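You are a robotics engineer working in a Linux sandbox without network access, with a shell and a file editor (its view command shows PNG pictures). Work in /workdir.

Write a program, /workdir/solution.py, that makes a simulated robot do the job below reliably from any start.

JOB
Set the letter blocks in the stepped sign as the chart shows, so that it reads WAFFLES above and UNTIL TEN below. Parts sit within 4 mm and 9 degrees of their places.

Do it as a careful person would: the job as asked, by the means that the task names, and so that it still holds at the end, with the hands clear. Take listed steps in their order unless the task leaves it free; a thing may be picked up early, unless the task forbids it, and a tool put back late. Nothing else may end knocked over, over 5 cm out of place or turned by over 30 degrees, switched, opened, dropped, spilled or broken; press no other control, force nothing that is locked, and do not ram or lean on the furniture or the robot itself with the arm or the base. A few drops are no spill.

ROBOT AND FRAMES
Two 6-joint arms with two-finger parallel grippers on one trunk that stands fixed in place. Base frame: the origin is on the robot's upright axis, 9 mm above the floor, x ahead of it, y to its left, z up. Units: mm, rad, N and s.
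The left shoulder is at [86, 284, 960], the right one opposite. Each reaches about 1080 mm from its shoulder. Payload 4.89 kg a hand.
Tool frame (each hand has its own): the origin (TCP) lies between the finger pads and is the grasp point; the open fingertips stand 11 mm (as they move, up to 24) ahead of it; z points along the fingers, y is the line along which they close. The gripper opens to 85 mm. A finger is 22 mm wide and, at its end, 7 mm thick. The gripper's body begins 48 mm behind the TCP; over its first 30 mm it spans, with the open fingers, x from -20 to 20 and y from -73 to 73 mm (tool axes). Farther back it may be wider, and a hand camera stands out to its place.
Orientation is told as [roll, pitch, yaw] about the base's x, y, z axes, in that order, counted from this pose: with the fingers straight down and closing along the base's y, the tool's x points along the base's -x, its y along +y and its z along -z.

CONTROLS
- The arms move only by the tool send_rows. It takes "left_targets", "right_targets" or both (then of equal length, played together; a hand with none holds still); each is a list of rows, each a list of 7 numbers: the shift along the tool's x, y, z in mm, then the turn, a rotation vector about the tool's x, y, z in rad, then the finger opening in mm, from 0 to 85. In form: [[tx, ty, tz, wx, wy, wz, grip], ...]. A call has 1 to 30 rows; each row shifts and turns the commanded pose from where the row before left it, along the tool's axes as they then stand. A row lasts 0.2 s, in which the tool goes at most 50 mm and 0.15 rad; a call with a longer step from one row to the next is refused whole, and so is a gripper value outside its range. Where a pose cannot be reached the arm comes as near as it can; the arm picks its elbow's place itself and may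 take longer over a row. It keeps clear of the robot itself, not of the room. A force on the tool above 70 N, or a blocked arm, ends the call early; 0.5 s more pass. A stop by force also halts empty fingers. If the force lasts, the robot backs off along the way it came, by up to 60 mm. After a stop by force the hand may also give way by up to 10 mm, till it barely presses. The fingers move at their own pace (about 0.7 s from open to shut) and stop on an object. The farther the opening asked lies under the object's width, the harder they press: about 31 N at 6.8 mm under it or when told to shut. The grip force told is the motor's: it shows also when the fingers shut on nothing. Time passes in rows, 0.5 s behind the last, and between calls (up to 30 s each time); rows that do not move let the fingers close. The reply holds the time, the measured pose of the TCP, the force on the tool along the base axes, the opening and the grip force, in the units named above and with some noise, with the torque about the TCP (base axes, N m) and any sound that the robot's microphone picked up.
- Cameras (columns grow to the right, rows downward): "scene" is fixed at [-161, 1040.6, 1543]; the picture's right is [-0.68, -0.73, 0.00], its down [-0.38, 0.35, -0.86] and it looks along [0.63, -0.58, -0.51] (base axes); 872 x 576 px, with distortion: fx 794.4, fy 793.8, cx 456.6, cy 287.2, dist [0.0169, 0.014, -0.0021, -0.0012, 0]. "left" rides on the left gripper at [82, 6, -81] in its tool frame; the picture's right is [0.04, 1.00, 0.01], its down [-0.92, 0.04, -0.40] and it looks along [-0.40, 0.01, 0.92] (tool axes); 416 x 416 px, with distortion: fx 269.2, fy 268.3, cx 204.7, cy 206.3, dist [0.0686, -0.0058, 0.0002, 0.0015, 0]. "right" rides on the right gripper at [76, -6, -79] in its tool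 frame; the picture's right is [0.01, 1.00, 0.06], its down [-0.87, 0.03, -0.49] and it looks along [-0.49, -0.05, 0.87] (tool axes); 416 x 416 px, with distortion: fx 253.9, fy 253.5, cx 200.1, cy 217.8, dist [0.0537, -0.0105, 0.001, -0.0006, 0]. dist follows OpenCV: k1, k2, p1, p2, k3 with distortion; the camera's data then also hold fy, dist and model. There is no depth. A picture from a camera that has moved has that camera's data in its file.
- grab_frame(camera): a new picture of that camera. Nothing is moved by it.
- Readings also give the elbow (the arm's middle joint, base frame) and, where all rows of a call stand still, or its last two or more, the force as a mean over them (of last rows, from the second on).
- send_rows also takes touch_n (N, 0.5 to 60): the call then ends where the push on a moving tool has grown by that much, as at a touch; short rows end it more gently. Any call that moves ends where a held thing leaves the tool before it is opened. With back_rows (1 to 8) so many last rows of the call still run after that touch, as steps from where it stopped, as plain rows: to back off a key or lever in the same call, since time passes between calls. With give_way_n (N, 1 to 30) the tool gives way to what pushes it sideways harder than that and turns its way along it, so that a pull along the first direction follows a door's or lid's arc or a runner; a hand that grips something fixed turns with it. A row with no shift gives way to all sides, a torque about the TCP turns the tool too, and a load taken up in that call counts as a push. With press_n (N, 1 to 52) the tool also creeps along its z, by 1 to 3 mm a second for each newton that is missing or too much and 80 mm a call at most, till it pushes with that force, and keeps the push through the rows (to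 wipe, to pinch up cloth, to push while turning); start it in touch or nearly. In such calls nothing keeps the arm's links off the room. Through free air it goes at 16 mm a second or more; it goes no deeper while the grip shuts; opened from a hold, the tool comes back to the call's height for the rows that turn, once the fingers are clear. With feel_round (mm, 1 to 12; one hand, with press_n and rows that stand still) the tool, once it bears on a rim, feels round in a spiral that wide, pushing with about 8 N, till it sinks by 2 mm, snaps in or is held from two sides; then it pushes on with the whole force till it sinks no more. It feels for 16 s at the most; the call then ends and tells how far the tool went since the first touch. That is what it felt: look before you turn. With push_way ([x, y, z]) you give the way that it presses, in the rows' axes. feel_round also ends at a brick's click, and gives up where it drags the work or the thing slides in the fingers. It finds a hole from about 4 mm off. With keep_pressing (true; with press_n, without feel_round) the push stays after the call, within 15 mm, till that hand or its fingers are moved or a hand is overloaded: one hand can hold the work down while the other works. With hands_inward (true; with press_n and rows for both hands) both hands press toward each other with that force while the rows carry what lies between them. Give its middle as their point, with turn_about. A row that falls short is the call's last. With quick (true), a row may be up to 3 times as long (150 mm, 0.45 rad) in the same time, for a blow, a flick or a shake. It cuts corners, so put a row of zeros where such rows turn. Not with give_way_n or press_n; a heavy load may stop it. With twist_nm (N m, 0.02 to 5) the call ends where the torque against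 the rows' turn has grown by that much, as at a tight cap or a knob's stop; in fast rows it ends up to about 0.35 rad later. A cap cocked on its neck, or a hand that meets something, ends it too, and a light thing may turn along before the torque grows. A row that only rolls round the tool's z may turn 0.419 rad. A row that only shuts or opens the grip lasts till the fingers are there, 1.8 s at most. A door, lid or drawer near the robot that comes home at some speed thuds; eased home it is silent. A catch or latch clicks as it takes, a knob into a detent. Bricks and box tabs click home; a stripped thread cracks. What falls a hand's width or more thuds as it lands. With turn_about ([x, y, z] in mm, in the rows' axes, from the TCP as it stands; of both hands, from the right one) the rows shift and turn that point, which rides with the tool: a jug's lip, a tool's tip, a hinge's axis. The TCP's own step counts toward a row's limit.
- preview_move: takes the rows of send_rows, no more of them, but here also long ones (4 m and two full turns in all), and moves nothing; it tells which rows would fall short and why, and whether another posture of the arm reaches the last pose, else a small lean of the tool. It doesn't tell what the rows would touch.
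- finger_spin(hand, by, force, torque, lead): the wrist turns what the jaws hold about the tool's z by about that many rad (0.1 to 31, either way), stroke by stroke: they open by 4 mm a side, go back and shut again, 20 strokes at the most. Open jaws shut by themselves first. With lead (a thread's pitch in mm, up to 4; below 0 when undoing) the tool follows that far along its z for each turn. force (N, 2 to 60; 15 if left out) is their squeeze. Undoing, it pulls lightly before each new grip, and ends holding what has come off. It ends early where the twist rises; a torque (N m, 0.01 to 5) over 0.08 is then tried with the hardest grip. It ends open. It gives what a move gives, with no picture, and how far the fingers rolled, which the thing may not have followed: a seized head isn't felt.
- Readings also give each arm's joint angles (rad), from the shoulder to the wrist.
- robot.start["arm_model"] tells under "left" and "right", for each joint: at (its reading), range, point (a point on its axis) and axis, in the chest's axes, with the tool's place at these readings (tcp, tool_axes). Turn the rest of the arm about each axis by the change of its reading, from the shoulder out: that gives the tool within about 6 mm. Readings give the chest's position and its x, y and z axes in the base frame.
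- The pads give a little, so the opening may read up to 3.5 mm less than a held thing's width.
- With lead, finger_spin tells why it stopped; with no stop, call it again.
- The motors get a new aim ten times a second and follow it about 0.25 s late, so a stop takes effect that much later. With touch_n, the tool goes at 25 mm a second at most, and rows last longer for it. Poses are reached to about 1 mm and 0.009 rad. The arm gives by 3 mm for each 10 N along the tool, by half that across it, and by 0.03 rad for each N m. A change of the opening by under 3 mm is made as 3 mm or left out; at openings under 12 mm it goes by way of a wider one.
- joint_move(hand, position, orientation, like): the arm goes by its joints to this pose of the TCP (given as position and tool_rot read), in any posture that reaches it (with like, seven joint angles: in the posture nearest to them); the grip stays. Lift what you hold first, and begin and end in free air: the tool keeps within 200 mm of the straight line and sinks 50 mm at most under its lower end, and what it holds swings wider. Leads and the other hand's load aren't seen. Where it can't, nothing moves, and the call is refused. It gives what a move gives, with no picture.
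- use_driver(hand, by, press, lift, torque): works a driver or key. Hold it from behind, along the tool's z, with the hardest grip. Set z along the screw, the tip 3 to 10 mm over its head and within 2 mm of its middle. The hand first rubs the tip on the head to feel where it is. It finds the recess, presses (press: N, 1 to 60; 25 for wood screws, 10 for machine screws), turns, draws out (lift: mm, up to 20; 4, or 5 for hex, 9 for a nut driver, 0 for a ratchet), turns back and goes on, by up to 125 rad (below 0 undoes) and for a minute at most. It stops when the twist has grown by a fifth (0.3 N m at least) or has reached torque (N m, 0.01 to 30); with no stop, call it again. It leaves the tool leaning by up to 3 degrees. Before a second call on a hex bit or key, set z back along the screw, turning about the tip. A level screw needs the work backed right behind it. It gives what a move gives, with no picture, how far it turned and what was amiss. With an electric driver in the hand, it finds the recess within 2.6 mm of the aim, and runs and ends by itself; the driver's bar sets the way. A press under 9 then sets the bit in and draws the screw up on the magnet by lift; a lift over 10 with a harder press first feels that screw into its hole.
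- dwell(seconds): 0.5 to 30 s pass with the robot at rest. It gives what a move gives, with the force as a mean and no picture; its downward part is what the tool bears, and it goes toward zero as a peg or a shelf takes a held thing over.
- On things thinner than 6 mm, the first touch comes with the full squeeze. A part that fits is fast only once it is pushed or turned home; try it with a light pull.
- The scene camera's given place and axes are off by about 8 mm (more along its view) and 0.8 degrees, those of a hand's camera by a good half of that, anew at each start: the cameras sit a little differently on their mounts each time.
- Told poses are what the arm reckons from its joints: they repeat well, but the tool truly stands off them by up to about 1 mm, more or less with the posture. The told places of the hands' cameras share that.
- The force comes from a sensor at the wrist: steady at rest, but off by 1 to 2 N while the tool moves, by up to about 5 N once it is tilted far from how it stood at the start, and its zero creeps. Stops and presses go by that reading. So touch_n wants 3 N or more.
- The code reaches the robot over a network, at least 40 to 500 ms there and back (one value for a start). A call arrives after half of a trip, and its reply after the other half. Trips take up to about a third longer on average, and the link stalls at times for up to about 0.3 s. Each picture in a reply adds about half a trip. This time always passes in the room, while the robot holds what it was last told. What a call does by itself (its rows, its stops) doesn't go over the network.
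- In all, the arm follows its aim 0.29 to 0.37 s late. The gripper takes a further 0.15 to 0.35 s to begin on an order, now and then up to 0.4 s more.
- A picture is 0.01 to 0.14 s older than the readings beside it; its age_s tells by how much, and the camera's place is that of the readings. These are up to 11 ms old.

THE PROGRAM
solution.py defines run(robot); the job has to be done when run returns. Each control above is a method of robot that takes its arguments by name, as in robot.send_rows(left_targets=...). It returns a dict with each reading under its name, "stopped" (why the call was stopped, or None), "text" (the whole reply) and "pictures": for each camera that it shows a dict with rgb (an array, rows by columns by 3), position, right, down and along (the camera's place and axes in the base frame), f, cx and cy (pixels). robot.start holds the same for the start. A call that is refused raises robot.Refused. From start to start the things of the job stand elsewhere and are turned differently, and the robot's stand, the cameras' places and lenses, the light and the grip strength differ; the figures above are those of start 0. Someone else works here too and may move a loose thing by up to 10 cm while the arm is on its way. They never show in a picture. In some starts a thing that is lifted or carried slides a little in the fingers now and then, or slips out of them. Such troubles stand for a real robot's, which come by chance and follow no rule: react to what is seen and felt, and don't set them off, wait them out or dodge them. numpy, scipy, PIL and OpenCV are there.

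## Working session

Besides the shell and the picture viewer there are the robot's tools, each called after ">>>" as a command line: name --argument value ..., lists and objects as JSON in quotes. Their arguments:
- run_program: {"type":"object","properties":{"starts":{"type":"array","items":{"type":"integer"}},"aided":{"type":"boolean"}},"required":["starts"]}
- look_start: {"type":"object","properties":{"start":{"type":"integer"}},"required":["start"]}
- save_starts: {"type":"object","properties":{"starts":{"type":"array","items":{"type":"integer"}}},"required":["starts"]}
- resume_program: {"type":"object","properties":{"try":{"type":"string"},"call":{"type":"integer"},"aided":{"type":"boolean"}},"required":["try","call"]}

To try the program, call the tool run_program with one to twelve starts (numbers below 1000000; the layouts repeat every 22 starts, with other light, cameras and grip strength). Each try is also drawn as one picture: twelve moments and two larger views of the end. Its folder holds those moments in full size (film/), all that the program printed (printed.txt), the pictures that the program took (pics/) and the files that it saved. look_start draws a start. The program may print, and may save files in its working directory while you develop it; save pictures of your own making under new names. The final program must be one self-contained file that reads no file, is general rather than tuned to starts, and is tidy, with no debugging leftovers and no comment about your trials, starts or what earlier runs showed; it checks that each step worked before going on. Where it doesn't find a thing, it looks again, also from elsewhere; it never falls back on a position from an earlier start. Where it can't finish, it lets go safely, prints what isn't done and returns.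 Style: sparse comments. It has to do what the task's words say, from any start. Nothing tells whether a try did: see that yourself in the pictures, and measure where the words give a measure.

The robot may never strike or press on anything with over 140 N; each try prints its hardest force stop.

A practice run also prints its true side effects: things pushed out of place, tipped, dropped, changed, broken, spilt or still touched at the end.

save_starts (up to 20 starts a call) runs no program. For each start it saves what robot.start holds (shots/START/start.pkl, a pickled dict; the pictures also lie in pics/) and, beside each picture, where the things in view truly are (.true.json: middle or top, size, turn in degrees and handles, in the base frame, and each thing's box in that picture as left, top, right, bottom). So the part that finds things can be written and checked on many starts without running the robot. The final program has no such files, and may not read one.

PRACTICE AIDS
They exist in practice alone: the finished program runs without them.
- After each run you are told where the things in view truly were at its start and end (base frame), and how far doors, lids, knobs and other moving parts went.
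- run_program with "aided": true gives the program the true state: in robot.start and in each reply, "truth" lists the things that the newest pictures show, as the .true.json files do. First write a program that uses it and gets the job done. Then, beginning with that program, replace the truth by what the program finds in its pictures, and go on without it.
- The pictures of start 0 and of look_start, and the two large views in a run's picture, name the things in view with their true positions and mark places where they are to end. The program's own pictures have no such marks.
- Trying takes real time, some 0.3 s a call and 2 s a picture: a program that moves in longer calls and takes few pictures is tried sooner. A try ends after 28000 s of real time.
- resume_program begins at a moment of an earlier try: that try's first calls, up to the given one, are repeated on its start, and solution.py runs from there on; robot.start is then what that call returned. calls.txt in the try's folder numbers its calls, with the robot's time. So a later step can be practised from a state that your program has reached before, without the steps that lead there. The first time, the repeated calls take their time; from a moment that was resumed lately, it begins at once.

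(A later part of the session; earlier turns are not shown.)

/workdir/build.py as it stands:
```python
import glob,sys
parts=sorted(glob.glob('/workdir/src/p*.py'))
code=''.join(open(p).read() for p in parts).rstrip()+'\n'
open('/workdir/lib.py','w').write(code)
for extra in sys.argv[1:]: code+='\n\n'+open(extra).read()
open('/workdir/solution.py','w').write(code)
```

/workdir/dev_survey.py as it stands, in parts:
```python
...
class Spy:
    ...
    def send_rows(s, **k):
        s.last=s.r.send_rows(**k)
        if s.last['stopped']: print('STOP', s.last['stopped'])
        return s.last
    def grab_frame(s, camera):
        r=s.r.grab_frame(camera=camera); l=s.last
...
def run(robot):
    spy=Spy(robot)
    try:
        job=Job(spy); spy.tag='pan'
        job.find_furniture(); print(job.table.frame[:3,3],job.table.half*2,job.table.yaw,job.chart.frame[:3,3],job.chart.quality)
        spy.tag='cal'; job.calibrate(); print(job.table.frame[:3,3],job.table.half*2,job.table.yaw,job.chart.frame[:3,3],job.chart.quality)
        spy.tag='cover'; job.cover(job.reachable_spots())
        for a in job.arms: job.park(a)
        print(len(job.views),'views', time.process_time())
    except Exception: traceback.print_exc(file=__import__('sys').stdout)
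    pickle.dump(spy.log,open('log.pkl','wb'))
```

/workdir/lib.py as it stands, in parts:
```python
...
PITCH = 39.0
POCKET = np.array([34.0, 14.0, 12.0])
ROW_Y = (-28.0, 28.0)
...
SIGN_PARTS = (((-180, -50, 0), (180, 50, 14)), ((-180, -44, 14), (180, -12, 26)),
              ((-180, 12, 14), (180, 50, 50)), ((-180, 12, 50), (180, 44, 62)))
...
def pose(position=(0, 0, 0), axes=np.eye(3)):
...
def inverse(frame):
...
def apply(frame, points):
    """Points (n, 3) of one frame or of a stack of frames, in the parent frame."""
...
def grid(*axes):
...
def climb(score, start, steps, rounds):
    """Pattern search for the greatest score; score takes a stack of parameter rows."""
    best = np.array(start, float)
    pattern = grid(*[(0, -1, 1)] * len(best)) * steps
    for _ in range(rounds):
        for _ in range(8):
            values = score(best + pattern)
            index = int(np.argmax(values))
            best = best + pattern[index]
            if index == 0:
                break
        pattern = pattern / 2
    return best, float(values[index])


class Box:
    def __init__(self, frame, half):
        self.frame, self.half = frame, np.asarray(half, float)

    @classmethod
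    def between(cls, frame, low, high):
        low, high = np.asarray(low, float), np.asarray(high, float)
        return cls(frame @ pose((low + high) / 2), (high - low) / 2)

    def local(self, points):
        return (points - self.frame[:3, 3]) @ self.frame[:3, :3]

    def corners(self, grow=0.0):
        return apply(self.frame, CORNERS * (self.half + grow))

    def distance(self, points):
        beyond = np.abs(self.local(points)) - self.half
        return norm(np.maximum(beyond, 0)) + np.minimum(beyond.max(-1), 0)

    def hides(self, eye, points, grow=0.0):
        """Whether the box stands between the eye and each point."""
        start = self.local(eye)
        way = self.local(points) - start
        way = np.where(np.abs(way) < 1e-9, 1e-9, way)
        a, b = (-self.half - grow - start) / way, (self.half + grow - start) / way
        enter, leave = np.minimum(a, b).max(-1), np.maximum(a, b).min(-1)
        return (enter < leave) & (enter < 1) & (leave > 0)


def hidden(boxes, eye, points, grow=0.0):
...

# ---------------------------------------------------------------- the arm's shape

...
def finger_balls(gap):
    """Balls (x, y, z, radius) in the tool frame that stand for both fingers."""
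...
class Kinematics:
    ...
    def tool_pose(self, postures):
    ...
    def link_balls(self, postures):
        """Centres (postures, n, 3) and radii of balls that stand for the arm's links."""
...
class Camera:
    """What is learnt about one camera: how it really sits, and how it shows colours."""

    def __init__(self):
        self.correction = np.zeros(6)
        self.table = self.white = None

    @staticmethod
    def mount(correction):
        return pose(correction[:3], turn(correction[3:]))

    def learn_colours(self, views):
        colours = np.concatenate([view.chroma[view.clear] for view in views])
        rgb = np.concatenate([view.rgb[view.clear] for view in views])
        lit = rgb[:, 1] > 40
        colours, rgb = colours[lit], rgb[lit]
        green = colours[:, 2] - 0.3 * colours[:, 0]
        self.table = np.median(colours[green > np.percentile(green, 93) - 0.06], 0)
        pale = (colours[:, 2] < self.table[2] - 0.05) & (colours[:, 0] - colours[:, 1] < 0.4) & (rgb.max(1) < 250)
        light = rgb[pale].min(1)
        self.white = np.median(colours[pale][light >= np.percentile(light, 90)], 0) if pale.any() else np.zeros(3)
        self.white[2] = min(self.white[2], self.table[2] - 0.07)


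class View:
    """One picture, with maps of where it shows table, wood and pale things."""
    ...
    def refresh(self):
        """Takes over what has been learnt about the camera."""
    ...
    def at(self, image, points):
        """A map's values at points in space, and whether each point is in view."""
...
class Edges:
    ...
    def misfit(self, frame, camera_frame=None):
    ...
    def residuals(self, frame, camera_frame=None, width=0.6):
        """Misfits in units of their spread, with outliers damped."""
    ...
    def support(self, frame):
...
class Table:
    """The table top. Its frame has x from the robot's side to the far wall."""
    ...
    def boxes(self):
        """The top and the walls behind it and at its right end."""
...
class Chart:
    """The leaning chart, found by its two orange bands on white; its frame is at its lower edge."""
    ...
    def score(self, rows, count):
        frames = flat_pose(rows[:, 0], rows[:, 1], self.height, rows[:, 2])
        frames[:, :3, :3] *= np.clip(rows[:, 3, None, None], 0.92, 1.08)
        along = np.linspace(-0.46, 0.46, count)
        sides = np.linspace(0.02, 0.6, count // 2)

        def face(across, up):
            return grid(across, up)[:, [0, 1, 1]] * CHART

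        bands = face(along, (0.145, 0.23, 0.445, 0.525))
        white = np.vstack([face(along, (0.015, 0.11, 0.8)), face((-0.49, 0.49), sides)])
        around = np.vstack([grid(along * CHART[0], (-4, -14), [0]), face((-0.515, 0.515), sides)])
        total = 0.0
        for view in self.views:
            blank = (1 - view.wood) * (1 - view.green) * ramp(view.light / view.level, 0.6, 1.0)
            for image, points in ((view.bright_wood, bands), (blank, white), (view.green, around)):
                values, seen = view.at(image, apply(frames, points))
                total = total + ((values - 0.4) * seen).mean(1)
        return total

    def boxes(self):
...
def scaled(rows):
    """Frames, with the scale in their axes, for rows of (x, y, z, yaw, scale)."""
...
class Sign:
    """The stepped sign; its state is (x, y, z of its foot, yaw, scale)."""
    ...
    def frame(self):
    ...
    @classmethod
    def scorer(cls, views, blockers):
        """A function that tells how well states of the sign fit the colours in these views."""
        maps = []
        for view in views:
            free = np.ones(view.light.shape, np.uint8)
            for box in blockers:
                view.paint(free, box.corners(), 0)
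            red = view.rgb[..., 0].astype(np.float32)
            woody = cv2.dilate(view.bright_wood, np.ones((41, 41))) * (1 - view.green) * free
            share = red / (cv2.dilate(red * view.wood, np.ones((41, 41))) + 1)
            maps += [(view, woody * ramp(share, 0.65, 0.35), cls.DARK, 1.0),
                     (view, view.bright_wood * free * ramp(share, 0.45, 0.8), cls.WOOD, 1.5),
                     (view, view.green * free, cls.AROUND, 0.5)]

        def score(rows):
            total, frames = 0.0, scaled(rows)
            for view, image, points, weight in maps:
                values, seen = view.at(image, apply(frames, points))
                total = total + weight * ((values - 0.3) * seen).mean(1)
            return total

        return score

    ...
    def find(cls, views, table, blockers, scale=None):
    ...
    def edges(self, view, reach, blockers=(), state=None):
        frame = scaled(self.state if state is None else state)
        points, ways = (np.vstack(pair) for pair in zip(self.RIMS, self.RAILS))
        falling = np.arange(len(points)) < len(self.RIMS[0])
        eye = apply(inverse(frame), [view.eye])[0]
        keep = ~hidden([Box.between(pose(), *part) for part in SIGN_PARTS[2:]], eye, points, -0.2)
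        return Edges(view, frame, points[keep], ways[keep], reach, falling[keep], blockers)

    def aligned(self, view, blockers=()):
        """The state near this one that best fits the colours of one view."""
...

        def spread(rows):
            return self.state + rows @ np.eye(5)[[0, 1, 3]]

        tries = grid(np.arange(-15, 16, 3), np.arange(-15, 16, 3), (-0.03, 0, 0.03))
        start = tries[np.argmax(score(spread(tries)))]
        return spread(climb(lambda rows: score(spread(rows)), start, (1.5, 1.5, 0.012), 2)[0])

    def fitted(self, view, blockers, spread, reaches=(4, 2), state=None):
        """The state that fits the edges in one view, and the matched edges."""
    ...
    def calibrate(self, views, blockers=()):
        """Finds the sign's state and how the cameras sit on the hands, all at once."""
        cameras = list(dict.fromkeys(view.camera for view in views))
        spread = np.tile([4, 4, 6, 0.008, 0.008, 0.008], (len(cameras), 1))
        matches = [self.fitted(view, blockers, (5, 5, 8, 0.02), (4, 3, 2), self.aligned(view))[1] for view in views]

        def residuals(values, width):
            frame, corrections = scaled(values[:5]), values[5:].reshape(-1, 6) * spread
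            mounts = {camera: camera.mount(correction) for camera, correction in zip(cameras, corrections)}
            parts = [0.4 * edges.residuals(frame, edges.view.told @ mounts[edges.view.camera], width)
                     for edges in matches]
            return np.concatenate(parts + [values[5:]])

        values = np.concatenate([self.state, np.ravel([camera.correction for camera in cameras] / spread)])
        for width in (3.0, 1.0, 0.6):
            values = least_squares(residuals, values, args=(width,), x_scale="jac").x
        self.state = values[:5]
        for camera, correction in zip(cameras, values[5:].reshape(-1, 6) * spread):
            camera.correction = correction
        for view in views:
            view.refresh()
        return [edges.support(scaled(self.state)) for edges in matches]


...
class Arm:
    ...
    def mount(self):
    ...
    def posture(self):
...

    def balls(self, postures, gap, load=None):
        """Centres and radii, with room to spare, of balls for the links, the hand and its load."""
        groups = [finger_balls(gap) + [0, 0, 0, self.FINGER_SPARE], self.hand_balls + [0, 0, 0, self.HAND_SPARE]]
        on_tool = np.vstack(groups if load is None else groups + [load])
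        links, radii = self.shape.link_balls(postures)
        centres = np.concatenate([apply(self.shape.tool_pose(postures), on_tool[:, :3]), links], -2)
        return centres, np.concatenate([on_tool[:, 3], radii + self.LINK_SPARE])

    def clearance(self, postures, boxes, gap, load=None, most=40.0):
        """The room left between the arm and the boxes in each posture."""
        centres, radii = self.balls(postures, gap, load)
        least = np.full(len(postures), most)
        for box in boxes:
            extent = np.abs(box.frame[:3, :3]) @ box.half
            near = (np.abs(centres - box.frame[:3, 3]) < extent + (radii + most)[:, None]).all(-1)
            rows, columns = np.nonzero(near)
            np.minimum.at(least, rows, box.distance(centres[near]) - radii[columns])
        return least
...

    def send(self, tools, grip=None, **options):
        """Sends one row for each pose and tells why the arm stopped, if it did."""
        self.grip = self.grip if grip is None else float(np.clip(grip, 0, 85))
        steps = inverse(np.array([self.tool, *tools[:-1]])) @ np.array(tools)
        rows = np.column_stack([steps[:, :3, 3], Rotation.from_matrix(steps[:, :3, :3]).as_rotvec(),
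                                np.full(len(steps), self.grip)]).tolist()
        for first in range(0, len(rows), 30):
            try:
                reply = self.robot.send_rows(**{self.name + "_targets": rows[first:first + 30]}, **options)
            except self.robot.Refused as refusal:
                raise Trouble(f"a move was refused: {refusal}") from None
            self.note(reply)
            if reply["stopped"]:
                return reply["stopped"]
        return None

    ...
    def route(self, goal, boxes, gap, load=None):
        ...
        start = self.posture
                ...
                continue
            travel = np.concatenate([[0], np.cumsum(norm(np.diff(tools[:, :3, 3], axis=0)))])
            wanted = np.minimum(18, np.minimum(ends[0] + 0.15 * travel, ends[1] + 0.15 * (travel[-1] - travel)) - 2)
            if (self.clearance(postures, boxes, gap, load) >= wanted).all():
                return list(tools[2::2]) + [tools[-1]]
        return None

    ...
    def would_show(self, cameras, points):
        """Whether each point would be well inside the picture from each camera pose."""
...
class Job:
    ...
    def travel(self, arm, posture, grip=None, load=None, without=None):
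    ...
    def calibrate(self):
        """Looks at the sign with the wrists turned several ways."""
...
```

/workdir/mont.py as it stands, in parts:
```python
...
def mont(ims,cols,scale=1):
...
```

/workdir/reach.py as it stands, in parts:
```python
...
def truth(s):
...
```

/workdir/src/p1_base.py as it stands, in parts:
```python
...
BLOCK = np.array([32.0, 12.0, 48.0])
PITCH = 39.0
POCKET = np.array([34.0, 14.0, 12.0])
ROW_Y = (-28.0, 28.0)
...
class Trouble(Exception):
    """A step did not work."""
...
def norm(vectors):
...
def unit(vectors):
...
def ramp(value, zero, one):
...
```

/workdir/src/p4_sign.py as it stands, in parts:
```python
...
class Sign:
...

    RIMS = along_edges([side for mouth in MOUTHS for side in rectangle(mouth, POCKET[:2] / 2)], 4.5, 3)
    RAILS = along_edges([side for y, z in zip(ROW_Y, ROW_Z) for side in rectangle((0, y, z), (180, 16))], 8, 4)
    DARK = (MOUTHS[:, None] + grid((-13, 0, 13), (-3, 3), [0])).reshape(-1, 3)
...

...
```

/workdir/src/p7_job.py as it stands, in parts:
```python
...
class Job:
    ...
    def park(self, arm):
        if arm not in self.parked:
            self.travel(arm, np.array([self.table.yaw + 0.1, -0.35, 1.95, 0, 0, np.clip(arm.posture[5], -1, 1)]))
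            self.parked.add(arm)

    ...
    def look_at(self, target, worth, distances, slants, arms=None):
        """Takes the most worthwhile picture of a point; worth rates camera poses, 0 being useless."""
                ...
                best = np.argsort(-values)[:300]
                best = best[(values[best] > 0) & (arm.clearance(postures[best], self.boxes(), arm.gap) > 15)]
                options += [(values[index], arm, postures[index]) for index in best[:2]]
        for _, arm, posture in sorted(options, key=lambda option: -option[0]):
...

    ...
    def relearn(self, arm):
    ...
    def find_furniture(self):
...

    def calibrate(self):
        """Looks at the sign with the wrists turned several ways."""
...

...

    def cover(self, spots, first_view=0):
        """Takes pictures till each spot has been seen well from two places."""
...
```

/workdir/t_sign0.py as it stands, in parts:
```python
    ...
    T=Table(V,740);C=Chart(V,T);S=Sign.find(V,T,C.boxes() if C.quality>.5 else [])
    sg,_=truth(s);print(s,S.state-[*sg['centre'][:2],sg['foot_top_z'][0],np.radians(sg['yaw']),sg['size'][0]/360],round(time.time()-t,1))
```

```bash
cd /workdir; head -c 900 runs/006_start0/printed.txt; head -12 runs/006_start6/calls.txt | cut -c1-200; cat >> util.py <<'E'
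def log(run): return pickle.load(open(f'/workdir/runs/{run}/log.pkl','rb'))
def label(im,t,c=(0,255,255)):
    im=np.ascontiguousarray(im);cv2.putText(im,str(t),(4,22),0,.7,c,2);return im
E
python3 - <<'E'
from util import *
L=log('006_start0')[:14]+log('006_start6')[:10]
cv2.imwrite('tmp/a.jpg',mont([label(l['pic']['rgb'][...,::-1],l['cam'][0]+l['tag']) for l in L],6,0.65))
E
```

```text
[887.896 238.936 740.   ] [ 702.585 1175.689] 0.23125612588924865 [971.85  212.372 740.   ] 3.3161911964416504
[845.35  205.947 730.25    1.673   0.984]
[0.1654501216545012, 0.04269662921348315, 0.24603174603174602, 0.2654320987654321, 0.14858490566037735, 0.07188160676532769, 0.8923395445134575, 0.10465116279069768] [865.969 192.179 705.068   1.732   1.054] [array([12.965, -9.42 , -3.949, -0.033, -0.022,  0.003]), array([-0.475, -0.569, 11.482,  0.001,  0.007, -0.001])]
[929.308 195.054 705.068] [ 889.932 1386.398] 0.23125612588924865 [1019.892  225.413  705.068] 4.987318992614746
STOP stopped in row 11 (right hand): the arm was blocked (forearm on something outside); the commanded pose is now the measured one
While looking: the right hand did not arrive (stopped in row 11 (right hand): the arm was blocked (forearm on something outside); the commanded pose is now the measured one)
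STOP 1 0.1 s grab_frame
2 0.3 s grab_frame
3 2.4 s send_rows
4 2.5 s grab_frame
5 5.4 s send_rows
6 5.5 s grab_frame
7 7.6 s send_rows
8 7.7 s grab_frame
9 10.6 s send_rows
10 10.7 s grab_frame
11 15.4 s send_rows
12 19.9 s send_rows
```

View /workdir/tmp/a.jpg

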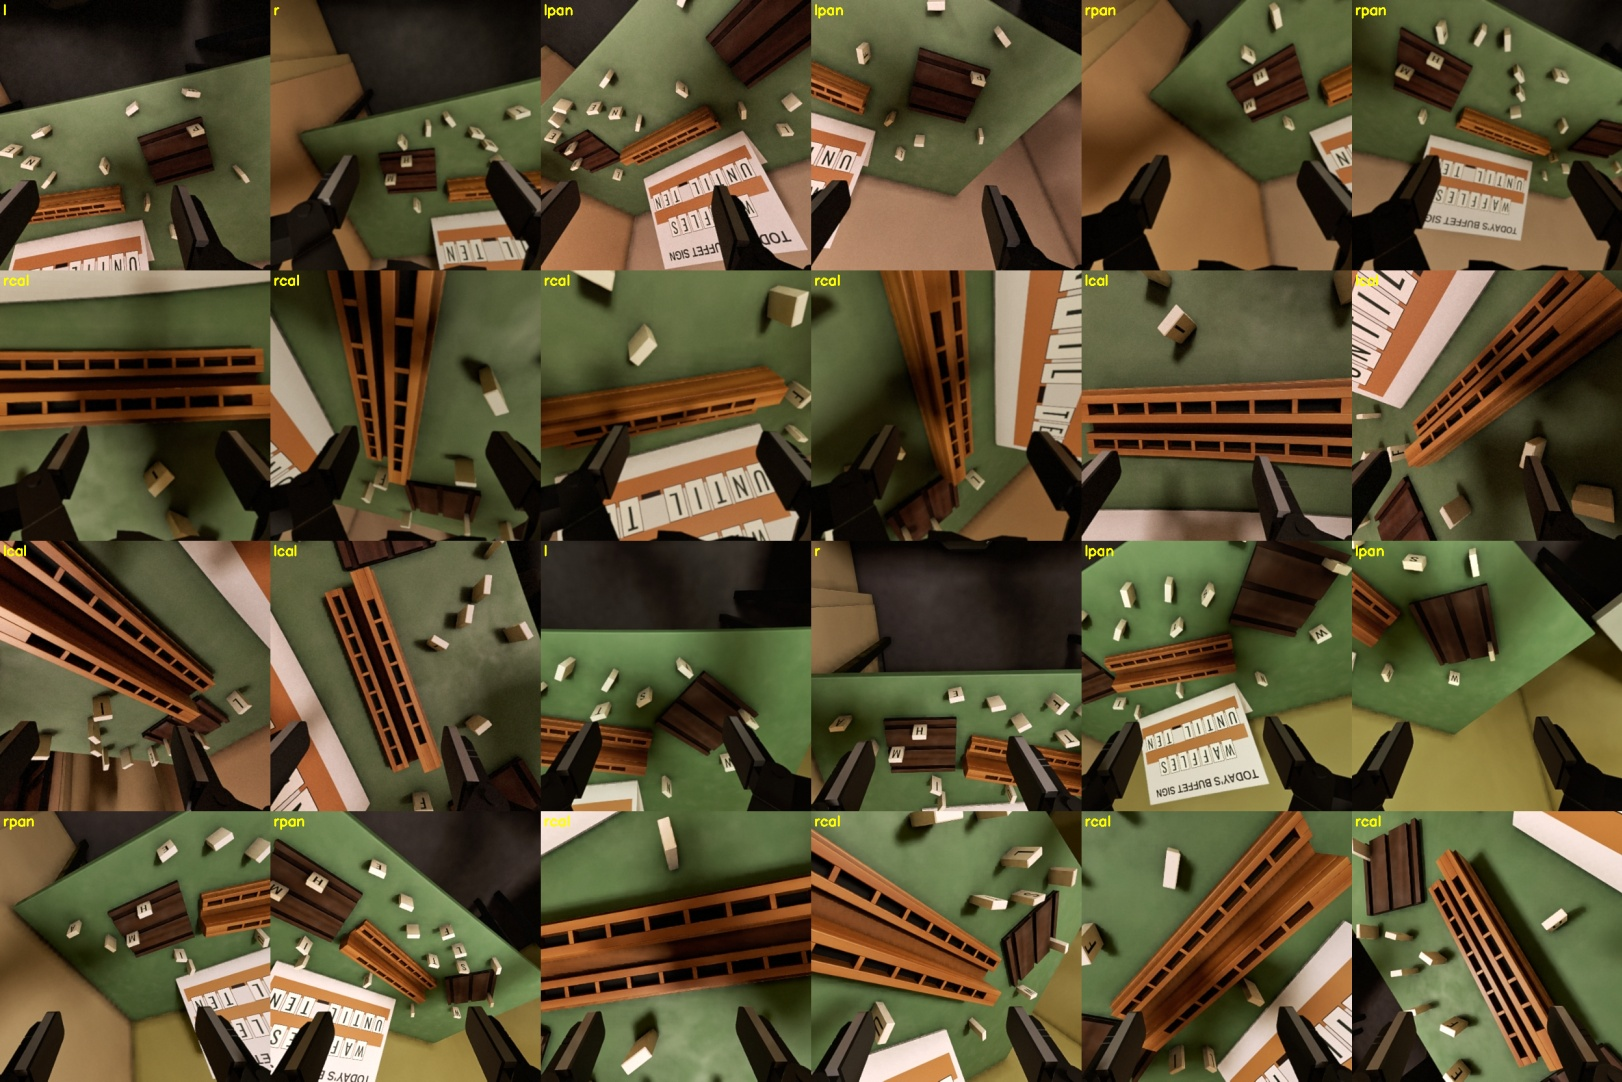

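```bash
cd /workdir; python3 - <<'E'
p='src/p4_sign.py';s=open(p).read()
s=s.replace('''                values, seen = view.at(image, apply(frames, points))
                total = total + weight * ((values - 0.3) * seen).mean(1)
''','''                values, seen = view.at(image, apply(frames, points))
                seen &= cls.open_to(view, frames[len(frames) // 2], points)
                total = total + weight * ((values - 0.3) * seen).mean(1)
''')
s=s.replace('''    @classmethod
    def scorer(''','''    @staticmethod
    def open_to(view, frame, points):
        """Whether points of the sign are not behind its own high step."""
        eye = apply(inverse(frame), [view.eye])[0]
        return ~hidden([Box.between(pose(), *part) for part in SIGN_PARTS[2:]], eye, points, -0.2)

    @classmethod
    def scorer(''')
s=s.replace('''        eye = apply(inverse(frame), [view.eye])[0]
        keep = ~hidden([Box.between(pose(), *part) for part in SIGN_PARTS[2:]], eye, points, -0.2)
        return Edges''','''        keep = self.open_to(view, frame, points)
        return Edges''')
s=s.replace('''        cameras = list(dict.fromkeys(view.camera for view in views))
        spread = np.tile([4, 4, 6, 0.008, 0.008, 0.008], (len(cameras), 1))
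        matches = [self.fitted(view, blockers, (5, 5, 8, 0.02), (4, 3, 2), self.aligned(view))[1] for view in views]
''','''        fits = [self.fitted(view, blockers, (5, 5, 8, 0.02), (4, 3, 2), self.aligned(view)) for view in views]
        matches = [edges for state, edges in fits if edges.sought > 80 and edges.support(scaled(state)) > 0.55]
        cameras = list(dict.fromkeys(edges.view.camera for edges in matches))
        spread = np.tile([4, 4, 6, 0.008, 0.008, 0.008], (len(cameras), 1))
        if not matches:
            return []
''')
s=s.replace('''        return [edges.support(scaled(self.state)) for edges in matches]''','''        return [edges for edges in matches if edges.support(scaled(self.state)) > 0.5]''')
s=s.replace('''        def spread(rows):
            return self.state + rows @ np.eye(5)[[0, 1, 3]]

        tries = grid(np.arange(-15, 16, 3), np.arange(-15, 16, 3), (-0.03, 0, 0.03))
        start = tries[np.argmax(score(spread(tries)))]
        return spread(climb(lambda rows: score(spread(rows)), start, (1.5, 1.5, 0.012), 2)[0])
''','''        tries = self.state + grid(np.arange(-15, 16, 3), np.arange(-15, 16, 3), (-5, 0, 5), (-0.02, 0, 0.02), [0])
        return climb(score, tries[np.argmax(score(tries))], (1.5, 1.5, 2.5, 0.01, 0), 2)[0]
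''').replace('''blockers)

        tries = self.state''','''blockers)
        tries = self.state''')
open(p,'w').write(s)
p='src/p1_base.py';s=open(p).read()
s=s.replace("pattern = grid(*[(0, -1, 1)] * len(best)) * steps","pattern = grid(*[(0, -step, step) if step else (0,) for step in steps])")
open(p,'w').write(s)
p='src/p6_arm.py';s=open(p).read()
a=s.index('    def balls(self');b=s.index('    def send(self')
s=s[:a]+'''    def balls(self, postures, gap, load=None):
        """Centres and radii, with room to spare, of balls for the hand with its load and for the links."""
        groups = [finger_balls(gap) + [0, 0, 0, self.FINGER_SPARE], self.hand_balls + [0, 0, 0, self.HAND_SPARE]]
        hand = np.vstack(groups if load is None else groups + [load])
        links, radii = self.shape.link_balls(postures)
        return (apply(self.shape.tool_pose(postures), hand[:, :3]), hand[:, 3]), (links, radii + self.LINK_SPARE)

    def clearance(self, postures, boxes, gap, load=None):
        """The room that the hand and the links have in each posture."""
        return np.array([room(*balls, boxes) for balls in self.balls(postures, gap, load)])

    def outline(self):
        """Boxes round the arm as it stands, for the other arm to keep off."""
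        return [Box.between(pose(), (centres - radii[:, None]).min(0), (centres + radii[:, None]).max(0))
                for centres, radii in self.balls(self.posture, self.gap)]

'''+s[b:]
s=s.replace('''            wanted = np.minimum(18, np.minimum(ends[0] + 0.15 * travel, ends[1] + 0.15 * (travel[-1] - travel)) - 2)
            if (self.clearance(postures, boxes, gap, load) >= wanted).all():
''','''            wanted = np.minimum(ends[0, 0] + 0.15 * travel, ends[0, 1] + 0.15 * (travel[-1] - travel))
            hand, links = self.clearance(postures, boxes, gap, load)
            if (hand >= np.minimum(20, wanted) - 2).all() and links.min() >= min(0, ends[1].min()) - 3:
''')
open(p,'w').write(s)
p='src/p1_base.py';s=open(p).read()
s=s.replace('''# ---------------------------------------------------------------- the arm's shape''','''def room(centres, radii, boxes, most=40.0):
    """The least distance from the boxes for each row of balls."""
    least = np.full(len(centres), most)
    for box in boxes:
        extent = np.abs(box.frame[:3, :3]) @ box.half
        near = (np.abs(centres - box.frame[:3, 3]) < extent + (radii + most)[:, None]).all(-1)
        rows, columns = np.nonzero(near)
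        np.minimum.at(least, rows, box.distance(centres[near]) - radii[columns])
    return least


# ---------------------------------------------------------------- the arm's shape''')
open(p,'w').write(s)
E
python3 build.py
cat >> util.py <<'E'
def views(L):
    import lib
    C={'left':lib.Camera(),'right':lib.Camera()}
    V=[lib.View(l['pic'],C[l['cam']],l['tool'],l['gap']) for l in L]
    for v,l in zip(V,L): v.tag=l['tag'];v.name=l['cam']
    for c in C.values():
        c.learn_colours([v for v in V if v.camera is c and v.tag in('','pan','cal')])
    for v in V: v.refresh()
    return V,C
np.set_printoptions(precision=3, suppress=True, linewidth=200)
E
cat > t_cal.py <<'E'
from util import *
from lib import *
import sys,time
for run in sys.argv[1:]:
    run=run.split('/')[-1]
    V,C=views(log(run));s=int(run.split('start')[1])%22
    T=Table(V[:6],740);Ch=Chart(V[:6],T)
    cal=[v for v in V if v.tag=='cal']
    sg,_=truth(s);tr=np.array([*sg['centre'][:2],sg['foot_top_z'][0],np.radians(sg['yaw']),sg['size'][0]/360])
    w=lambda d:np.r_[d[:3],(d[3]+np.pi)%(2*np.pi)-np.pi,d[4]]
    t=time.time()
    S0=Sign.find(V[:6],T,Ch.boxes());S=Sign.find(cal,T,Ch.boxes());print(run,w(S0.state-tr),w(S.state-tr),end=' ')
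    for k in range(2): M=S.calibrate(cal)
    print(w(S.state-tr),np.round([e.support(scaled(S.state)) for e in M],2),round(time.time()-t,1))
E
python3 t_cal.py 006_start0 006_start6
```

```text
006_start0 [-15.183  -2.676  10.5     0.006   0.026] [ 6.582  9.744  3.75   0.005 -0.007] [ 0.183 -0.836  1.584  0.002 -0.008] [0.66 0.8  0.94 0.89 0.83 0.88 0.88 0.88] 5.0
006_start6 [ 1.786  5.503 -4.75   0.037 -0.02 ] [ 0.145 -1.215  3.5    0.001 -0.017] [ 0.326  0.506  0.332  0.009 -0.021] [0.85 0.88 0.9  0.88] 2.9
```

```bash
cd /workdir; cat > t_shape.py <<'E'
from util import *
from lib import *
import sys,time
for run in sys.argv[1:]:
    run=run.split('/')[-1]
    V,C=views(log(run));s=int(run.split('start')[1])%22
    T=Table(V[:6],740);Ch=Chart(V[:6],T)
    cal=[v for v in V if v.tag=='cal']
    S=Sign.find(cal,T,Ch.boxes())
    for k in range(2): M=S.calibrate(cal)
    cams=list(dict.fromkeys(e.view.camera for e in M))
    def shape(P,d):
        P=P.copy();row=(P[:,1]>0).astype(int);y=P[:,1]-np.array(ROW_Y)[row]
        x=P[:,0]-np.round(P[:,0]/PITCH)*PITCH
        end=np.abs(np.abs(P[:,0])-SIGN_PARTS[0][1][0])<1e-6;rail=np.abs(np.abs(y)-np.abs(y).max())<1e-6
        P[:,0]+=np.sign(x)*(np.abs(np.abs(x)-POCKET[0]/2)<1e-6)*d[0]/2+np.sign(P[:,0])*end*d[1]
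        P[:,1]+=np.sign(y)*((np.abs(np.abs(y)-POCKET[1]/2)<1e-6)*d[2]/2+rail*d[3])+(row*2-1)*d[4]
        P[:,2]+=(1-row)*d[5]
        return P
    P0=[e.points for e in M];sp=np.array([4,4,6,.008,.008,.008])
    def res(v):
        o=[]
        for e,p in zip(M,P0):
            e.points=shape(p,v[5:11]);k=cams.index(e.view.camera)
            o.append(.4*e.residuals(scaled(v[:5]),e.view.told@Camera.mount(v[11+6*k:17+6*k]*sp)))
        return np.concatenate(o+[v[11:]])
    r=least_squares(res,np.r_[S.state,np.zeros(6),np.ravel([c.correction/sp for c in cams])],x_scale='jac').x
    sg,_=truth(s)
    print(run,r[:5],sg['size'],sg['foot_top_z'],'len',round(r[4]*2*(SIGN_PARTS[0][1][0]+r[6]),1),'pocketx,end,pockety,rail,rowy,lowz',r[5:11],r[11:].reshape(-1,6)[:,:3].ravel()*np.tile(sp[:3],len(cams)))
    print('   mad',np.round([np.median(np.abs(e.misfit(scaled(r[:5]),e.view.told@Camera.mount(r[11+6*cams.index(e.view.camera):][:6]*sp)))) for e in M],2))
E
python3 t_shape.py 006_start0 006_start6
```

```text
006_start0 [873.979 207.226 733.403   1.764   0.901] [334.0, 93.0, 57.0] [731.0, 789.0] len 332.6 pocketx,end,pockety,rail,rowy,lowz [-0.192  4.576 -0.519  0.376  0.754 -0.941] [-2.012  4.062  5.487  9.061  0.512  3.45 ]
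   mad [0.24 0.21 0.18 0.21 0.19 0.12 0.17 0.07]
006_start6 [864.13   81.85  742.684   4.464   0.955] [354.0, 98.0, 61.0] [741.0, 802.0] len 352.4 pocketx,end,pockety,rail,rowy,lowz [-0.021  4.468 -0.294  0.267  0.753 -0.919] [ 2.2   -2.13   2.991]
   mad [0.14 0.12 0.12 0.09]
```

```bash
cd /workdir; python3 - <<'E'
p='src/p1_base.py';s=open(p).read()
s=s.replace("PITCH = 39.0","PITCH = 38.0").replace("[34.0, 14.0, 12.0]","[33.0, 13.3, 12.0]")
open(p,'w').write(s)
p='src/p4_sign.py';s=open(p).read()
s=s.replace("(180, 16))","(179.6, 15.9))")
open(p,'w').write(s)
p='src/p7_job.py';s=open(p).read()
s=s.replace("self.table.yaw + 0.1, -0.35, 1.95, 0, 0,","self.table.yaw, -0.25, 1.85, 0, 0,")
s=s.replace('''                best = best[(values[best] > 0) & (arm.clearance(postures[best], self.boxes(), arm.gap) > 15)]
''','''                hand, links = arm.clearance(postures[best], self.boxes(), arm.gap)
                best = best[(values[best] > 0) & (hand > 20) & (links > 15)]
''')
a=s.index('    def calibrate(self)');b=s.index('    def cover(')
s=s[:a]+'''    def view_sign(self, earlier=(), arms=None, distances=(190, 240, 300, 380, 460)):
        """Takes a sharp picture of the pockets that differs from the earlier ones."""
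        mouths, step = self.sign.mouths(), self.sign.boxes()[2:]

        def worth(arm, cameras, _):
            eyes = cameras[:, None, :3, 3]
            shown = arm.would_show(cameras, mouths) & ~hidden(step, eyes, mouths, -0.2)
            value = (shown * unit(eyes - mouths)[..., 2] ** 2 / norm(eyes - mouths)).sum(1)
            for view in earlier:
                swing = Rotation.from_matrix(view.frame[:3, :3].T @ cameras[:, :3, :3]).magnitude()
                value *= (0.05 + swing.clip(0, 1.6)) * (0.3 + ramp(norm(eyes[:, 0] - view.eye), 0, 150))
            return value

        return self.look_at(mouths.mean(0), worth, distances, (5, 15, 25, 35, 45), arms)

    def calibrate(self):
        """Measures the sign, the table's height and the cameras' seats from several views of the sign."""
        views, matches = [], []
        for arm in self.arms:
            for attempt in range(7):
                own = [view for view in views if view.camera is arm.camera]
                view = self.view_sign(own, [arm]) if matches else self.view_sign(own, [arm], (300, 380))
                if view is None:
                    break
                views.append(view)
                if not matches:
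                    self.sign = Sign.find(views, self.table, self.chart.boxes()) or self.sign
                matches = self.sign.calibrate(views)
                if sum(edges.view.camera is arm.camera for edges in matches) >= 4:
                    break
            self.relearn(arm)
        if len(matches) < 3:
            raise Trouble("the sign was not found")
        print(self.sign.state, len(matches), len(views))
        self.table = Table(self.views, self.sign.state[2])
        self.chart = Chart(self.views, self.table)

'''+s[b:]
open(p,'w').write(s)
p='dev_survey.py';s=open(p).read()
s=s.replace("        return s.last\n","        if 'short' in s.last['text']: print('SHORT',[l for l in s.last['text'].split('\\n') if 'short' in l or 'joint angles' in l])\n        return s.last\n")
s=s.replace("job.find_furniture(); print(job.table.frame[:3,3],job.table.half*2,job.table.yaw,job.chart.frame[:3,3],job.chart.quality)","job.find_furniture()").replace("job.table.yaw,job.chart.frame[:3,3],job.chart.quality","job.chart.frame[:3,3]")
open(p,'w').write(s)
E
python3 build.py dev_survey.py; python3 t_shape.py 006_start0 006_start6
```

```text
006_start0 [873.984 207.234 731.876   1.764   0.926] [334.0, 93.0, 57.0] [731.0, 789.0] len 5381274.6 pocketx,end,pockety,rail,rowy,lowz [     -0.02  2906225.99       -0.18        0.047      -0.001       0.026] [-2.031  4.121  5.426  9.051  0.509  3.316]
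   mad [0.22 0.19 0.17 0.21 0.19 0.1  0.17 0.06]
006_start6 [864.145  81.875 741.081   4.464   0.981] [354.0, 98.0, 61.0] [741.0, 802.0] len -163207.2 pocketx,end,pockety,rail,rowy,lowz [     0.149 -83386.704      0.052     -0.047      0.018      0.011] [ 2.174 -2.036  2.863]
   mad [0.15 0.12 0.12 0.08]
```

>>> run_program --starts '[4,8,10,11,14,1009]' --aided true

```text
start 4: the program ran to its end; ended at 18 s after 13 calls; force stops 0; side effects: none; picture: runs/007_start4/film.png
truly, at the start (base frame, mm): stepped sign middle [700.0, 494.0, 767.0], turned -54.0 degrees; letter n block middle [354.0, 675.0, 760.0], turned -7.0 degrees; letter f block middle [598.0, 361.0, 760.0], turned 113.0 degrees; letter s block middle [678.0, 804.0, 760.0], turned -165.0 degrees; letter f block middle [450.0, 881.0, 760.0], turned -83.0 degrees; letter l block middle [676.0, 686.0, 760.0], turned -16.0 degrees; letter w block middle [736.0, 613.0, 760.0], turned 70.0 degrees; letter t block middle [537.0, 426.0, 760.0], turned -160.0 degrees; letter t block middle [677.0, 366.0, 760.0], turned 103.0 degrees; letter a block middle [751.0, 90.0, 760.0], turned -51.0 degrees; letter n block middle [1004.0, 373.0, 760.0], turned 134.0 degrees; letter l block middle [707.0, 319.0, 760.0], turned -44.0 degrees; letter e block middle [891.0, 365.0, 760.0], turned -73.0 degrees; letter i block middle [770.0, 19.0, 760.0], turned -40.0 degrees; letter u block middle [1054.0, 182.0, 760.0], turned -121.0 degrees; letter e block middle [949.0, 124.0, 760.0], turned 2.0 degrees
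truly, at the end (base frame, mm): stepped sign middle [700.0, 494.0, 767.0], turned -54.0 degrees; letter n block middle [354.0, 675.0, 760.0], turned -7.0 degrees; letter f block middle [598.0, 361.0, 760.0], turned 113.0 degrees; letter s block middle [678.0, 804.0, 760.0], turned -165.0 degrees; letter f block middle [450.0, 881.0, 760.0], turned -83.0 degrees; letter l block middle [676.0, 686.0, 760.0], turned -16.0 degrees; letter w block middle [736.0, 613.0, 760.0], turned 70.0 degrees; letter t block middle [537.0, 426.0, 760.0], turned -160.0 degrees; letter t block middle [677.0, 366.0, 760.0], turned 103.0 degrees; letter a block middle [751.0, 90.0, 760.0], turned -51.0 degrees; letter n block middle [1004.0, 373.0, 760.0], turned 134.0 degrees; letter l block middle [707.0, 319.0, 760.0], turned -44.0 degrees; letter e block middle [891.0, 365.0, 760.0], turned -73.0 degrees; letter i block middle [770.0, 19.0, 760.0], turned -40.0 degrees; letter u block middle [1054.0, 182.0, 760.0], turned -121.0 degrees; letter e block middle [949.0, 124.0, 760.0], turned 2.0 degrees
Traceback (most recent call last):
  File "solution.py", line 980, in run
    spy.tag='cal'; job.calibrate(); print(job.table.frame[:3,3],job.table.half*2,job.chart.frame[:3,3])
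                   ~~~~~~~~~~~~~^^
  File "solution.py", line 919, in calibrate
    raise Trouble("the sign was not found")
<run_path>.Trouble: the sign was not found

start 8: the program ran to its end; ended at 51 s after 27 calls; force stops 0; side effects: none; picture: runs/007_start8/film.png
truly, at the start (base frame, mm): stepped sign middle [693.0, 419.0, 763.0], turned -34.0 degrees; letter n block middle [537.0, 535.0, 756.0], turned -127.0 degrees; letter f block middle [668.0, 626.0, 756.0], turned -135.0 degrees; letter s block middle [471.0, 825.0, 756.0], turned -177.0 degrees; letter f block middle [352.0, 612.0, 756.0], turned -88.0 degrees; letter l block middle [437.0, 472.0, 756.0], turned -86.0 degrees; letter w block middle [646.0, 656.0, 756.0], turned -134.0 degrees; letter t block middle [677.0, 703.0, 756.0], turned 38.0 degrees; letter t block middle [414.0, 580.0, 756.0], turned 75.0 degrees; letter a block middle [973.0, 166.0, 756.0], turned 76.0 degrees; letter n block middle [726.0, 64.0, 756.0], turned -68.0 degrees; letter l block middle [509.0, 382.0, 756.0], turned 101.0 degrees; letter e block middle [886.0, -26.0, 756.0], turned 105.0 degrees; letter i block middle [657.0, 204.0, 756.0], turned -19.0 degrees; letter u block middle [677.0, 152.0, 756.0], turned 137.0 degrees; letter e block middle [687.0, 53.0, 756.0], turned 40.0 degrees
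truly, at the end (base frame, mm): stepped sign middle [693.0, 419.0, 763.0], turned -34.0 degrees; letter n block middle [537.0, 535.0, 756.0], turned -127.0 degrees; letter f block middle [668.0, 626.0, 756.0], turned -135.0 degrees; letter s block middle [471.0, 825.0, 756.0], turned -177.0 degrees; letter f block middle [352.0, 612.0, 756.0], turned -88.0 degrees; letter l block middle [437.0, 472.0, 756.0], turned -86.0 degrees; letter w block middle [646.0, 656.0, 756.0], turned -134.0 degrees; letter t block middle [677.0, 703.0, 756.0], turned 38.0 degrees; letter t block middle [414.0, 580.0, 756.0], turned 75.0 degrees; letter a block middle [973.0, 166.0, 756.0], turned 76.0 degrees; letter n block middle [726.0, 64.0, 756.0], turned -68.0 degrees; letter l block middle [509.0, 382.0, 756.0], turned 101.0 degrees; letter e block middle [886.0, -26.0, 756.0], turned 105.0 degrees; letter i block middle [657.0, 204.0, 756.0], turned -19.0 degrees; letter u block middle [677.0, 152.0, 756.0], turned 137.0 degrees; letter e block middle [687.0, 53.0, 756.0], turned 40.0 degrees
While looking: there is no clear way for the right arm
While looking: there is no clear way for the right arm
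Traceback (most recent call last):
  File "solution.py", line 980, in run
    spy.tag='cal'; job.calibrate(); print(job.table.frame[:3,3],job.table.half*2,job.chart.frame[:3,3])
                   ~~~~~~~~~~~~~^^
  File "solution.py", line 919, in calibrate
    raise Trouble("the sign was not found")
<run_path>.Trouble: the sign was not found

start 10: the program ran to its end; ended at 19 s after 13 calls; force stops 0; side effects: none; picture: runs/007_start10/film.png
truly, at the start (base frame, mm): stepped sign middle [799.0, 102.0, 770.0], turned 24.0 degrees; letter n block middle [925.0, 260.0, 763.0], turned 129.0 degrees; letter f block middle [664.0, 363.0, 763.0], turned -137.0 degrees; letter s block middle [732.0, 442.0, 763.0], turned 7.0 degrees; letter f block middle [624.0, 185.0, 763.0], turned -32.0 degrees; letter l block middle [848.0, 439.0, 763.0], turned -167.0 degrees; letter w block middle [950.0, 393.0, 763.0], turned -143.0 degrees; letter t block middle [785.0, -41.0, 763.0], turned 114.0 degrees; letter t block middle [924.0, 331.0, 763.0], turned 53.0 degrees; letter a block middle [848.0, -454.0, 763.0], turned 88.0 degrees; letter n block middle [751.0, -174.0, 763.0], turned 77.0 degrees; letter l block middle [830.0, -44.0, 763.0], turned 112.0 degrees; letter e block middle [705.0, -181.0, 763.0], turned 70.0 degrees; letter i block middle [683.0, -447.0, 763.0], turned 4.0 degrees; letter u block middle [725.0, -104.0, 763.0], turned -132.0 degrees; letter e block middle [973.0, -312.0, 763.0], turned -9.0 degrees
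truly, at the end (base frame, mm): stepped sign middle [799.0, 102.0, 770.0], turned 24.0 degrees; letter n block middle [925.0, 260.0, 763.0], turned 129.0 degrees; letter f block middle [664.0, 363.0, 763.0], turned -137.0 degrees; letter f block middle [624.0, 185.0, 763.0], turned -32.0 degrees; letter w block middle [950.0, 393.0, 763.0], turned -143.0 degrees; letter t block middle [785.0, -41.0, 763.0], turned 114.0 degrees; letter t block middle [924.0, 331.0, 763.0], turned 53.0 degrees; letter a block middle [848.0, -454.0, 763.0], turned 88.0 degrees; letter n block middle [751.0, -174.0, 763.0], turned 77.0 degrees; letter l block middle [830.0, -44.0, 763.0], turned 112.0 degrees; letter e block middle [705.0, -181.0, 763.0], turned 70.0 degrees; letter i block middle [683.0, -447.0, 763.0], turned 4.0 degrees; letter u block middle [725.0, -104.0, 763.0], turned -132.0 degrees; letter e block middle [973.0, -312.0, 763.0], turned -9.0 degrees; letter rack middle [791.0, 303.0, 747.0], turned -88.0 degrees; letter p block middle [724.0, 360.0, 769.0], turned -88.0 degrees
Traceback (most recent call last):
  File "solution.py", line 980, in run
    spy.tag='cal'; job.calibrate(); print(job.table.frame[:3,3],job.table.half*2,job.chart.frame[:3,3])
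                   ~~~~~~~~~~~~~^^
  File "solution.py", line 919, in calibrate
    raise Trouble("the sign was not found")
<run_path>.Trouble: the sign was not found

start 11: the program ran to its end; ended at 20 s after 13 calls; force stops 0; side effects: none; picture: runs/007_start11/film.png
truly, at the start (base frame, mm): stepped sign middle [844.0, 198.0, 771.0], turned -74.0 degrees; letter n block middle [913.0, 432.0, 764.0], turned -166.0 degrees; letter f block middle [918.0, 361.0, 764.0], turned 100.0 degrees; letter s block middle [748.0, 142.0, 764.0], turned -15.0 degrees; letter f block middle [937.0, 281.0, 764.0], turned 139.0 degrees; letter l block middle [694.0, 254.0, 764.0], turned -144.0 degrees; letter w block middle [610.0, 271.0, 764.0], turned -59.0 degrees; letter t block middle [740.0, 202.0, 764.0], turned -102.0 degrees; letter t block middle [704.0, 311.0, 764.0], turned 1.0 degrees; letter a block middle [758.0, -292.0, 764.0], turned 84.0 degrees; letter n block middle [1025.0, -201.0, 764.0], turned -175.0 degrees; letter l block middle [974.0, 106.0, 764.0], turned -63.0 degrees; letter e block middle [637.0, 203.0, 764.0], turned -104.0 degrees; letter i block middle [710.0, 61.0, 764.0], turned 108.0 degrees; letter u block middle [780.0, -90.0, 770.0], turned -63.0 degrees; letter e block middle [765.0, 60.0, 764.0], turned 103.0 degrees
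truly, at the end (base frame, mm): stepped sign middle [844.0, 198.0, 771.0], turned -74.0 degrees; letter n block middle [913.0, 432.0, 764.0], turned -166.0 degrees; letter f block middle [918.0, 361.0, 764.0], turned 100.0 degrees; letter s block middle [748.0, 142.0, 764.0], turned -15.0 degrees; letter f block middle [937.0, 281.0, 764.0], turned 139.0 degrees; letter l block middle [694.0, 254.0, 764.0], turned -144.0 degrees; letter w block middle [610.0, 271.0, 764.0], turned -59.0 degrees; letter t block middle [740.0, 202.0, 764.0], turned -102.0 degrees; letter t block middle [704.0, 311.0, 764.0], turned 1.0 degrees; letter a block middle [758.0, -292.0, 764.0], turned 84.0 degrees; letter n block middle [1025.0, -201.0, 764.0], turned -175.0 degrees; letter l block middle [974.0, 106.0, 764.0], turned -63.0 degrees; letter e block middle [637.0, 203.0, 764.0], turned -104.0 degrees; letter i block middle [710.0, 61.0, 764.0], turned 108.0 degrees; letter u block middle [780.0, -90.0, 770.0], turned -63.0 degrees; letter e block middle [765.0, 60.0, 764.0], turned 103.0 degrees
Traceback (most recent call last):
  File "solution.py", line 980, in run
    spy.tag='cal'; job.calibrate(); print(job.table.frame[:3,3],job.table.half*2,job.chart.frame[:3,3])
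                   ~~~~~~~~~~~~~^^
  File "solution.py", line 919, in calibrate
    raise Trouble("the sign was not found")
<run_path>.Trouble: the sign was not found

start 14: the program ran to its end; ended at 21 s after 13 calls; force stops 0; side effects: none; picture: runs/007_start14/film.png
truly, at the start (base frame, mm): stepped sign middle [911.0, 76.0, 768.0], turned -97.0 degrees; letter n block middle [904.0, 301.0, 761.0], turned 64.0 degrees; letter f block middle [932.0, 512.0, 761.0], turned 12.0 degrees; letter s block middle [642.0, 531.0, 761.0], turned 1.0 degrees; letter f block middle [916.0, 349.0, 761.0], turned 1.0 degrees; letter l block middle [741.0, 246.0, 761.0], turned 45.0 degrees; letter w block middle [682.0, 152.0, 761.0], turned 23.0 degrees; letter t block middle [756.0, 520.0, 743.0], turned 53.0 degrees; letter t block middle [759.0, 189.0, 761.0], turned 65.0 degrees; letter a block middle [647.0, -257.0, 761.0], turned 120.0 degrees; letter n block middle [639.0, -174.0, 761.0], turned -115.0 degrees; letter l block middle [770.0, 126.0, 761.0], turned 118.0 degrees; letter e block middle [799.0, -13.0, 761.0], turned 136.0 degrees; letter i block middle [644.0, 60.0, 761.0], turned -117.0 degrees; letter u block middle [1033.0, -166.0, 761.0], turned 15.0 degrees; letter e block middle [921.0, -140.0, 761.0], turned 174.0 degrees
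truly, at the end (base frame, mm): stepped sign middle [911.0, 76.0, 768.0], turned -97.0 degrees; letter n block middle [904.0, 301.0, 761.0], turned 64.0 degrees; letter f block middle [932.0, 512.0, 761.0], turned 12.0 degrees; letter s block middle [642.0, 531.0, 761.0], turned 1.0 degrees; letter f block middle [916.0, 349.0, 761.0], turned 1.0 degrees; letter l block middle [741.0, 246.0, 761.0], turned 45.0 degrees; letter w block middle [682.0, 152.0, 761.0], turned 23.0 degrees; letter t block middle [756.0, 520.0, 743.0], turned 53.0 degrees; letter t block middle [759.0, 189.0, 761.0], turned 65.0 degrees; letter a block middle [647.0, -257.0, 761.0], turned 120.0 degrees; letter n block middle [639.0, -174.0, 761.0], turned -115.0 degrees; letter l block middle [770.0, 126.0, 761.0], turned 118.0 degrees; letter e block middle [799.0, -13.0, 761.0], turned 136.0 degrees; letter i block middle [644.0, 60.0, 761.0], turned -117.0 degrees; letter u block middle [1033.0, -166.0, 761.0], turned 15.0 degrees; letter e block middle [921.0, -140.0, 761.0], turned 174.0 degrees
Traceback (most recent call last):
  File "solution.py", line 980, in run
    spy.tag='cal'; job.calibrate(); print(job.table.frame[:3,3],job.table.half*2,job.chart.frame[:3,3])
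                   ~~~~~~~~~~~~~^^
  File "solution.py", line 919, in calibrate
    raise Trouble("the sign was not found")
<run_path>.Trouble: the sign was not found

start 1009: the program ran to its end; ended at 19 s after 13 calls; force stops 0; side effects: none; picture: runs/007_start1009/film.png
truly, at the start (base frame, mm): stepped sign middle [667.0, 95.0, 773.0], turned 93.0 degrees; letter n block middle [854.0, 163.0, 767.0], turned -6.0 degrees; letter f block middle [661.0, 354.0, 767.0], turned 108.0 degrees; letter s block middle [805.0, 282.0, 767.0], turned 131.0 degrees; letter f block middle [604.0, 425.0, 767.0], turned -6.0 degrees; letter l block middle [892.0, 565.0, 767.0], turned 156.0 degrees; letter w block middle [648.0, 415.0, 767.0], turned 96.0 degrees; letter t block middle [759.0, 226.0, 767.0], turned -32.0 degrees; letter t block middle [887.0, 219.0, 767.0], turned 155.0 degrees; letter a block middle [867.0, 39.0, 767.0], turned 168.0 degrees; letter n block middle [927.0, 70.0, 767.0], turned 130.0 degrees; letter l block middle [681.0, -304.0, 767.0], turned -87.0 degrees; letter e block middle [812.0, 76.0, 767.0], turned 89.0 degrees; letter i block middle [933.0, -176.0, 767.0], turned 125.0 degrees; letter u block middle [1001.0, -272.0, 767.0], turned -153.0 degrees; letter e block middle [694.0, -164.0, 767.0], turned 6.0 degrees
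truly, at the end (base frame, mm): stepped sign middle [667.0, 95.0, 773.0], turned 93.0 degrees; letter n block middle [854.0, 163.0, 767.0], turned -6.0 degrees; letter f block middle [661.0, 354.0, 767.0], turned 108.0 degrees; letter s block middle [805.0, 282.0, 767.0], turned 131.0 degrees; letter f block middle [604.0, 425.0, 767.0], turned -6.0 degrees; letter l block middle [892.0, 565.0, 767.0], turned 156.0 degrees; letter w block middle [648.0, 415.0, 767.0], turned 96.0 degrees; letter t block middle [759.0, 226.0, 767.0], turned -32.0 degrees; letter t block middle [887.0, 219.0, 767.0], turned 155.0 degrees; letter a block middle [867.0, 39.0, 767.0], turned 168.0 degrees; letter n block middle [927.0, 70.0, 767.0], turned 130.0 degrees; letter l block middle [681.0, -304.0, 767.0], turned -87.0 degrees; letter e block middle [812.0, 76.0, 767.0], turned 89.0 degrees; letter i block middle [933.0, -176.0, 767.0], turned 125.0 degrees; letter u block middle [1001.0, -272.0, 767.0], turned -153.0 degrees; letter e block middle [694.0, -164.0, 767.0], turned 6.0 degrees
Traceback (most recent call last):
  File "solution.py", line 980, in run
    spy.tag='cal'; job.calibrate(); print(job.table.frame[:3,3],job.table.half*2,job.chart.frame[:3,3])
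                   ~~~~~~~~~~~~~^^
  File "solution.py", line 919, in calibrate
    raise Trouble("the sign was not found")
<run_path>.Trouble: the sign was not found
```

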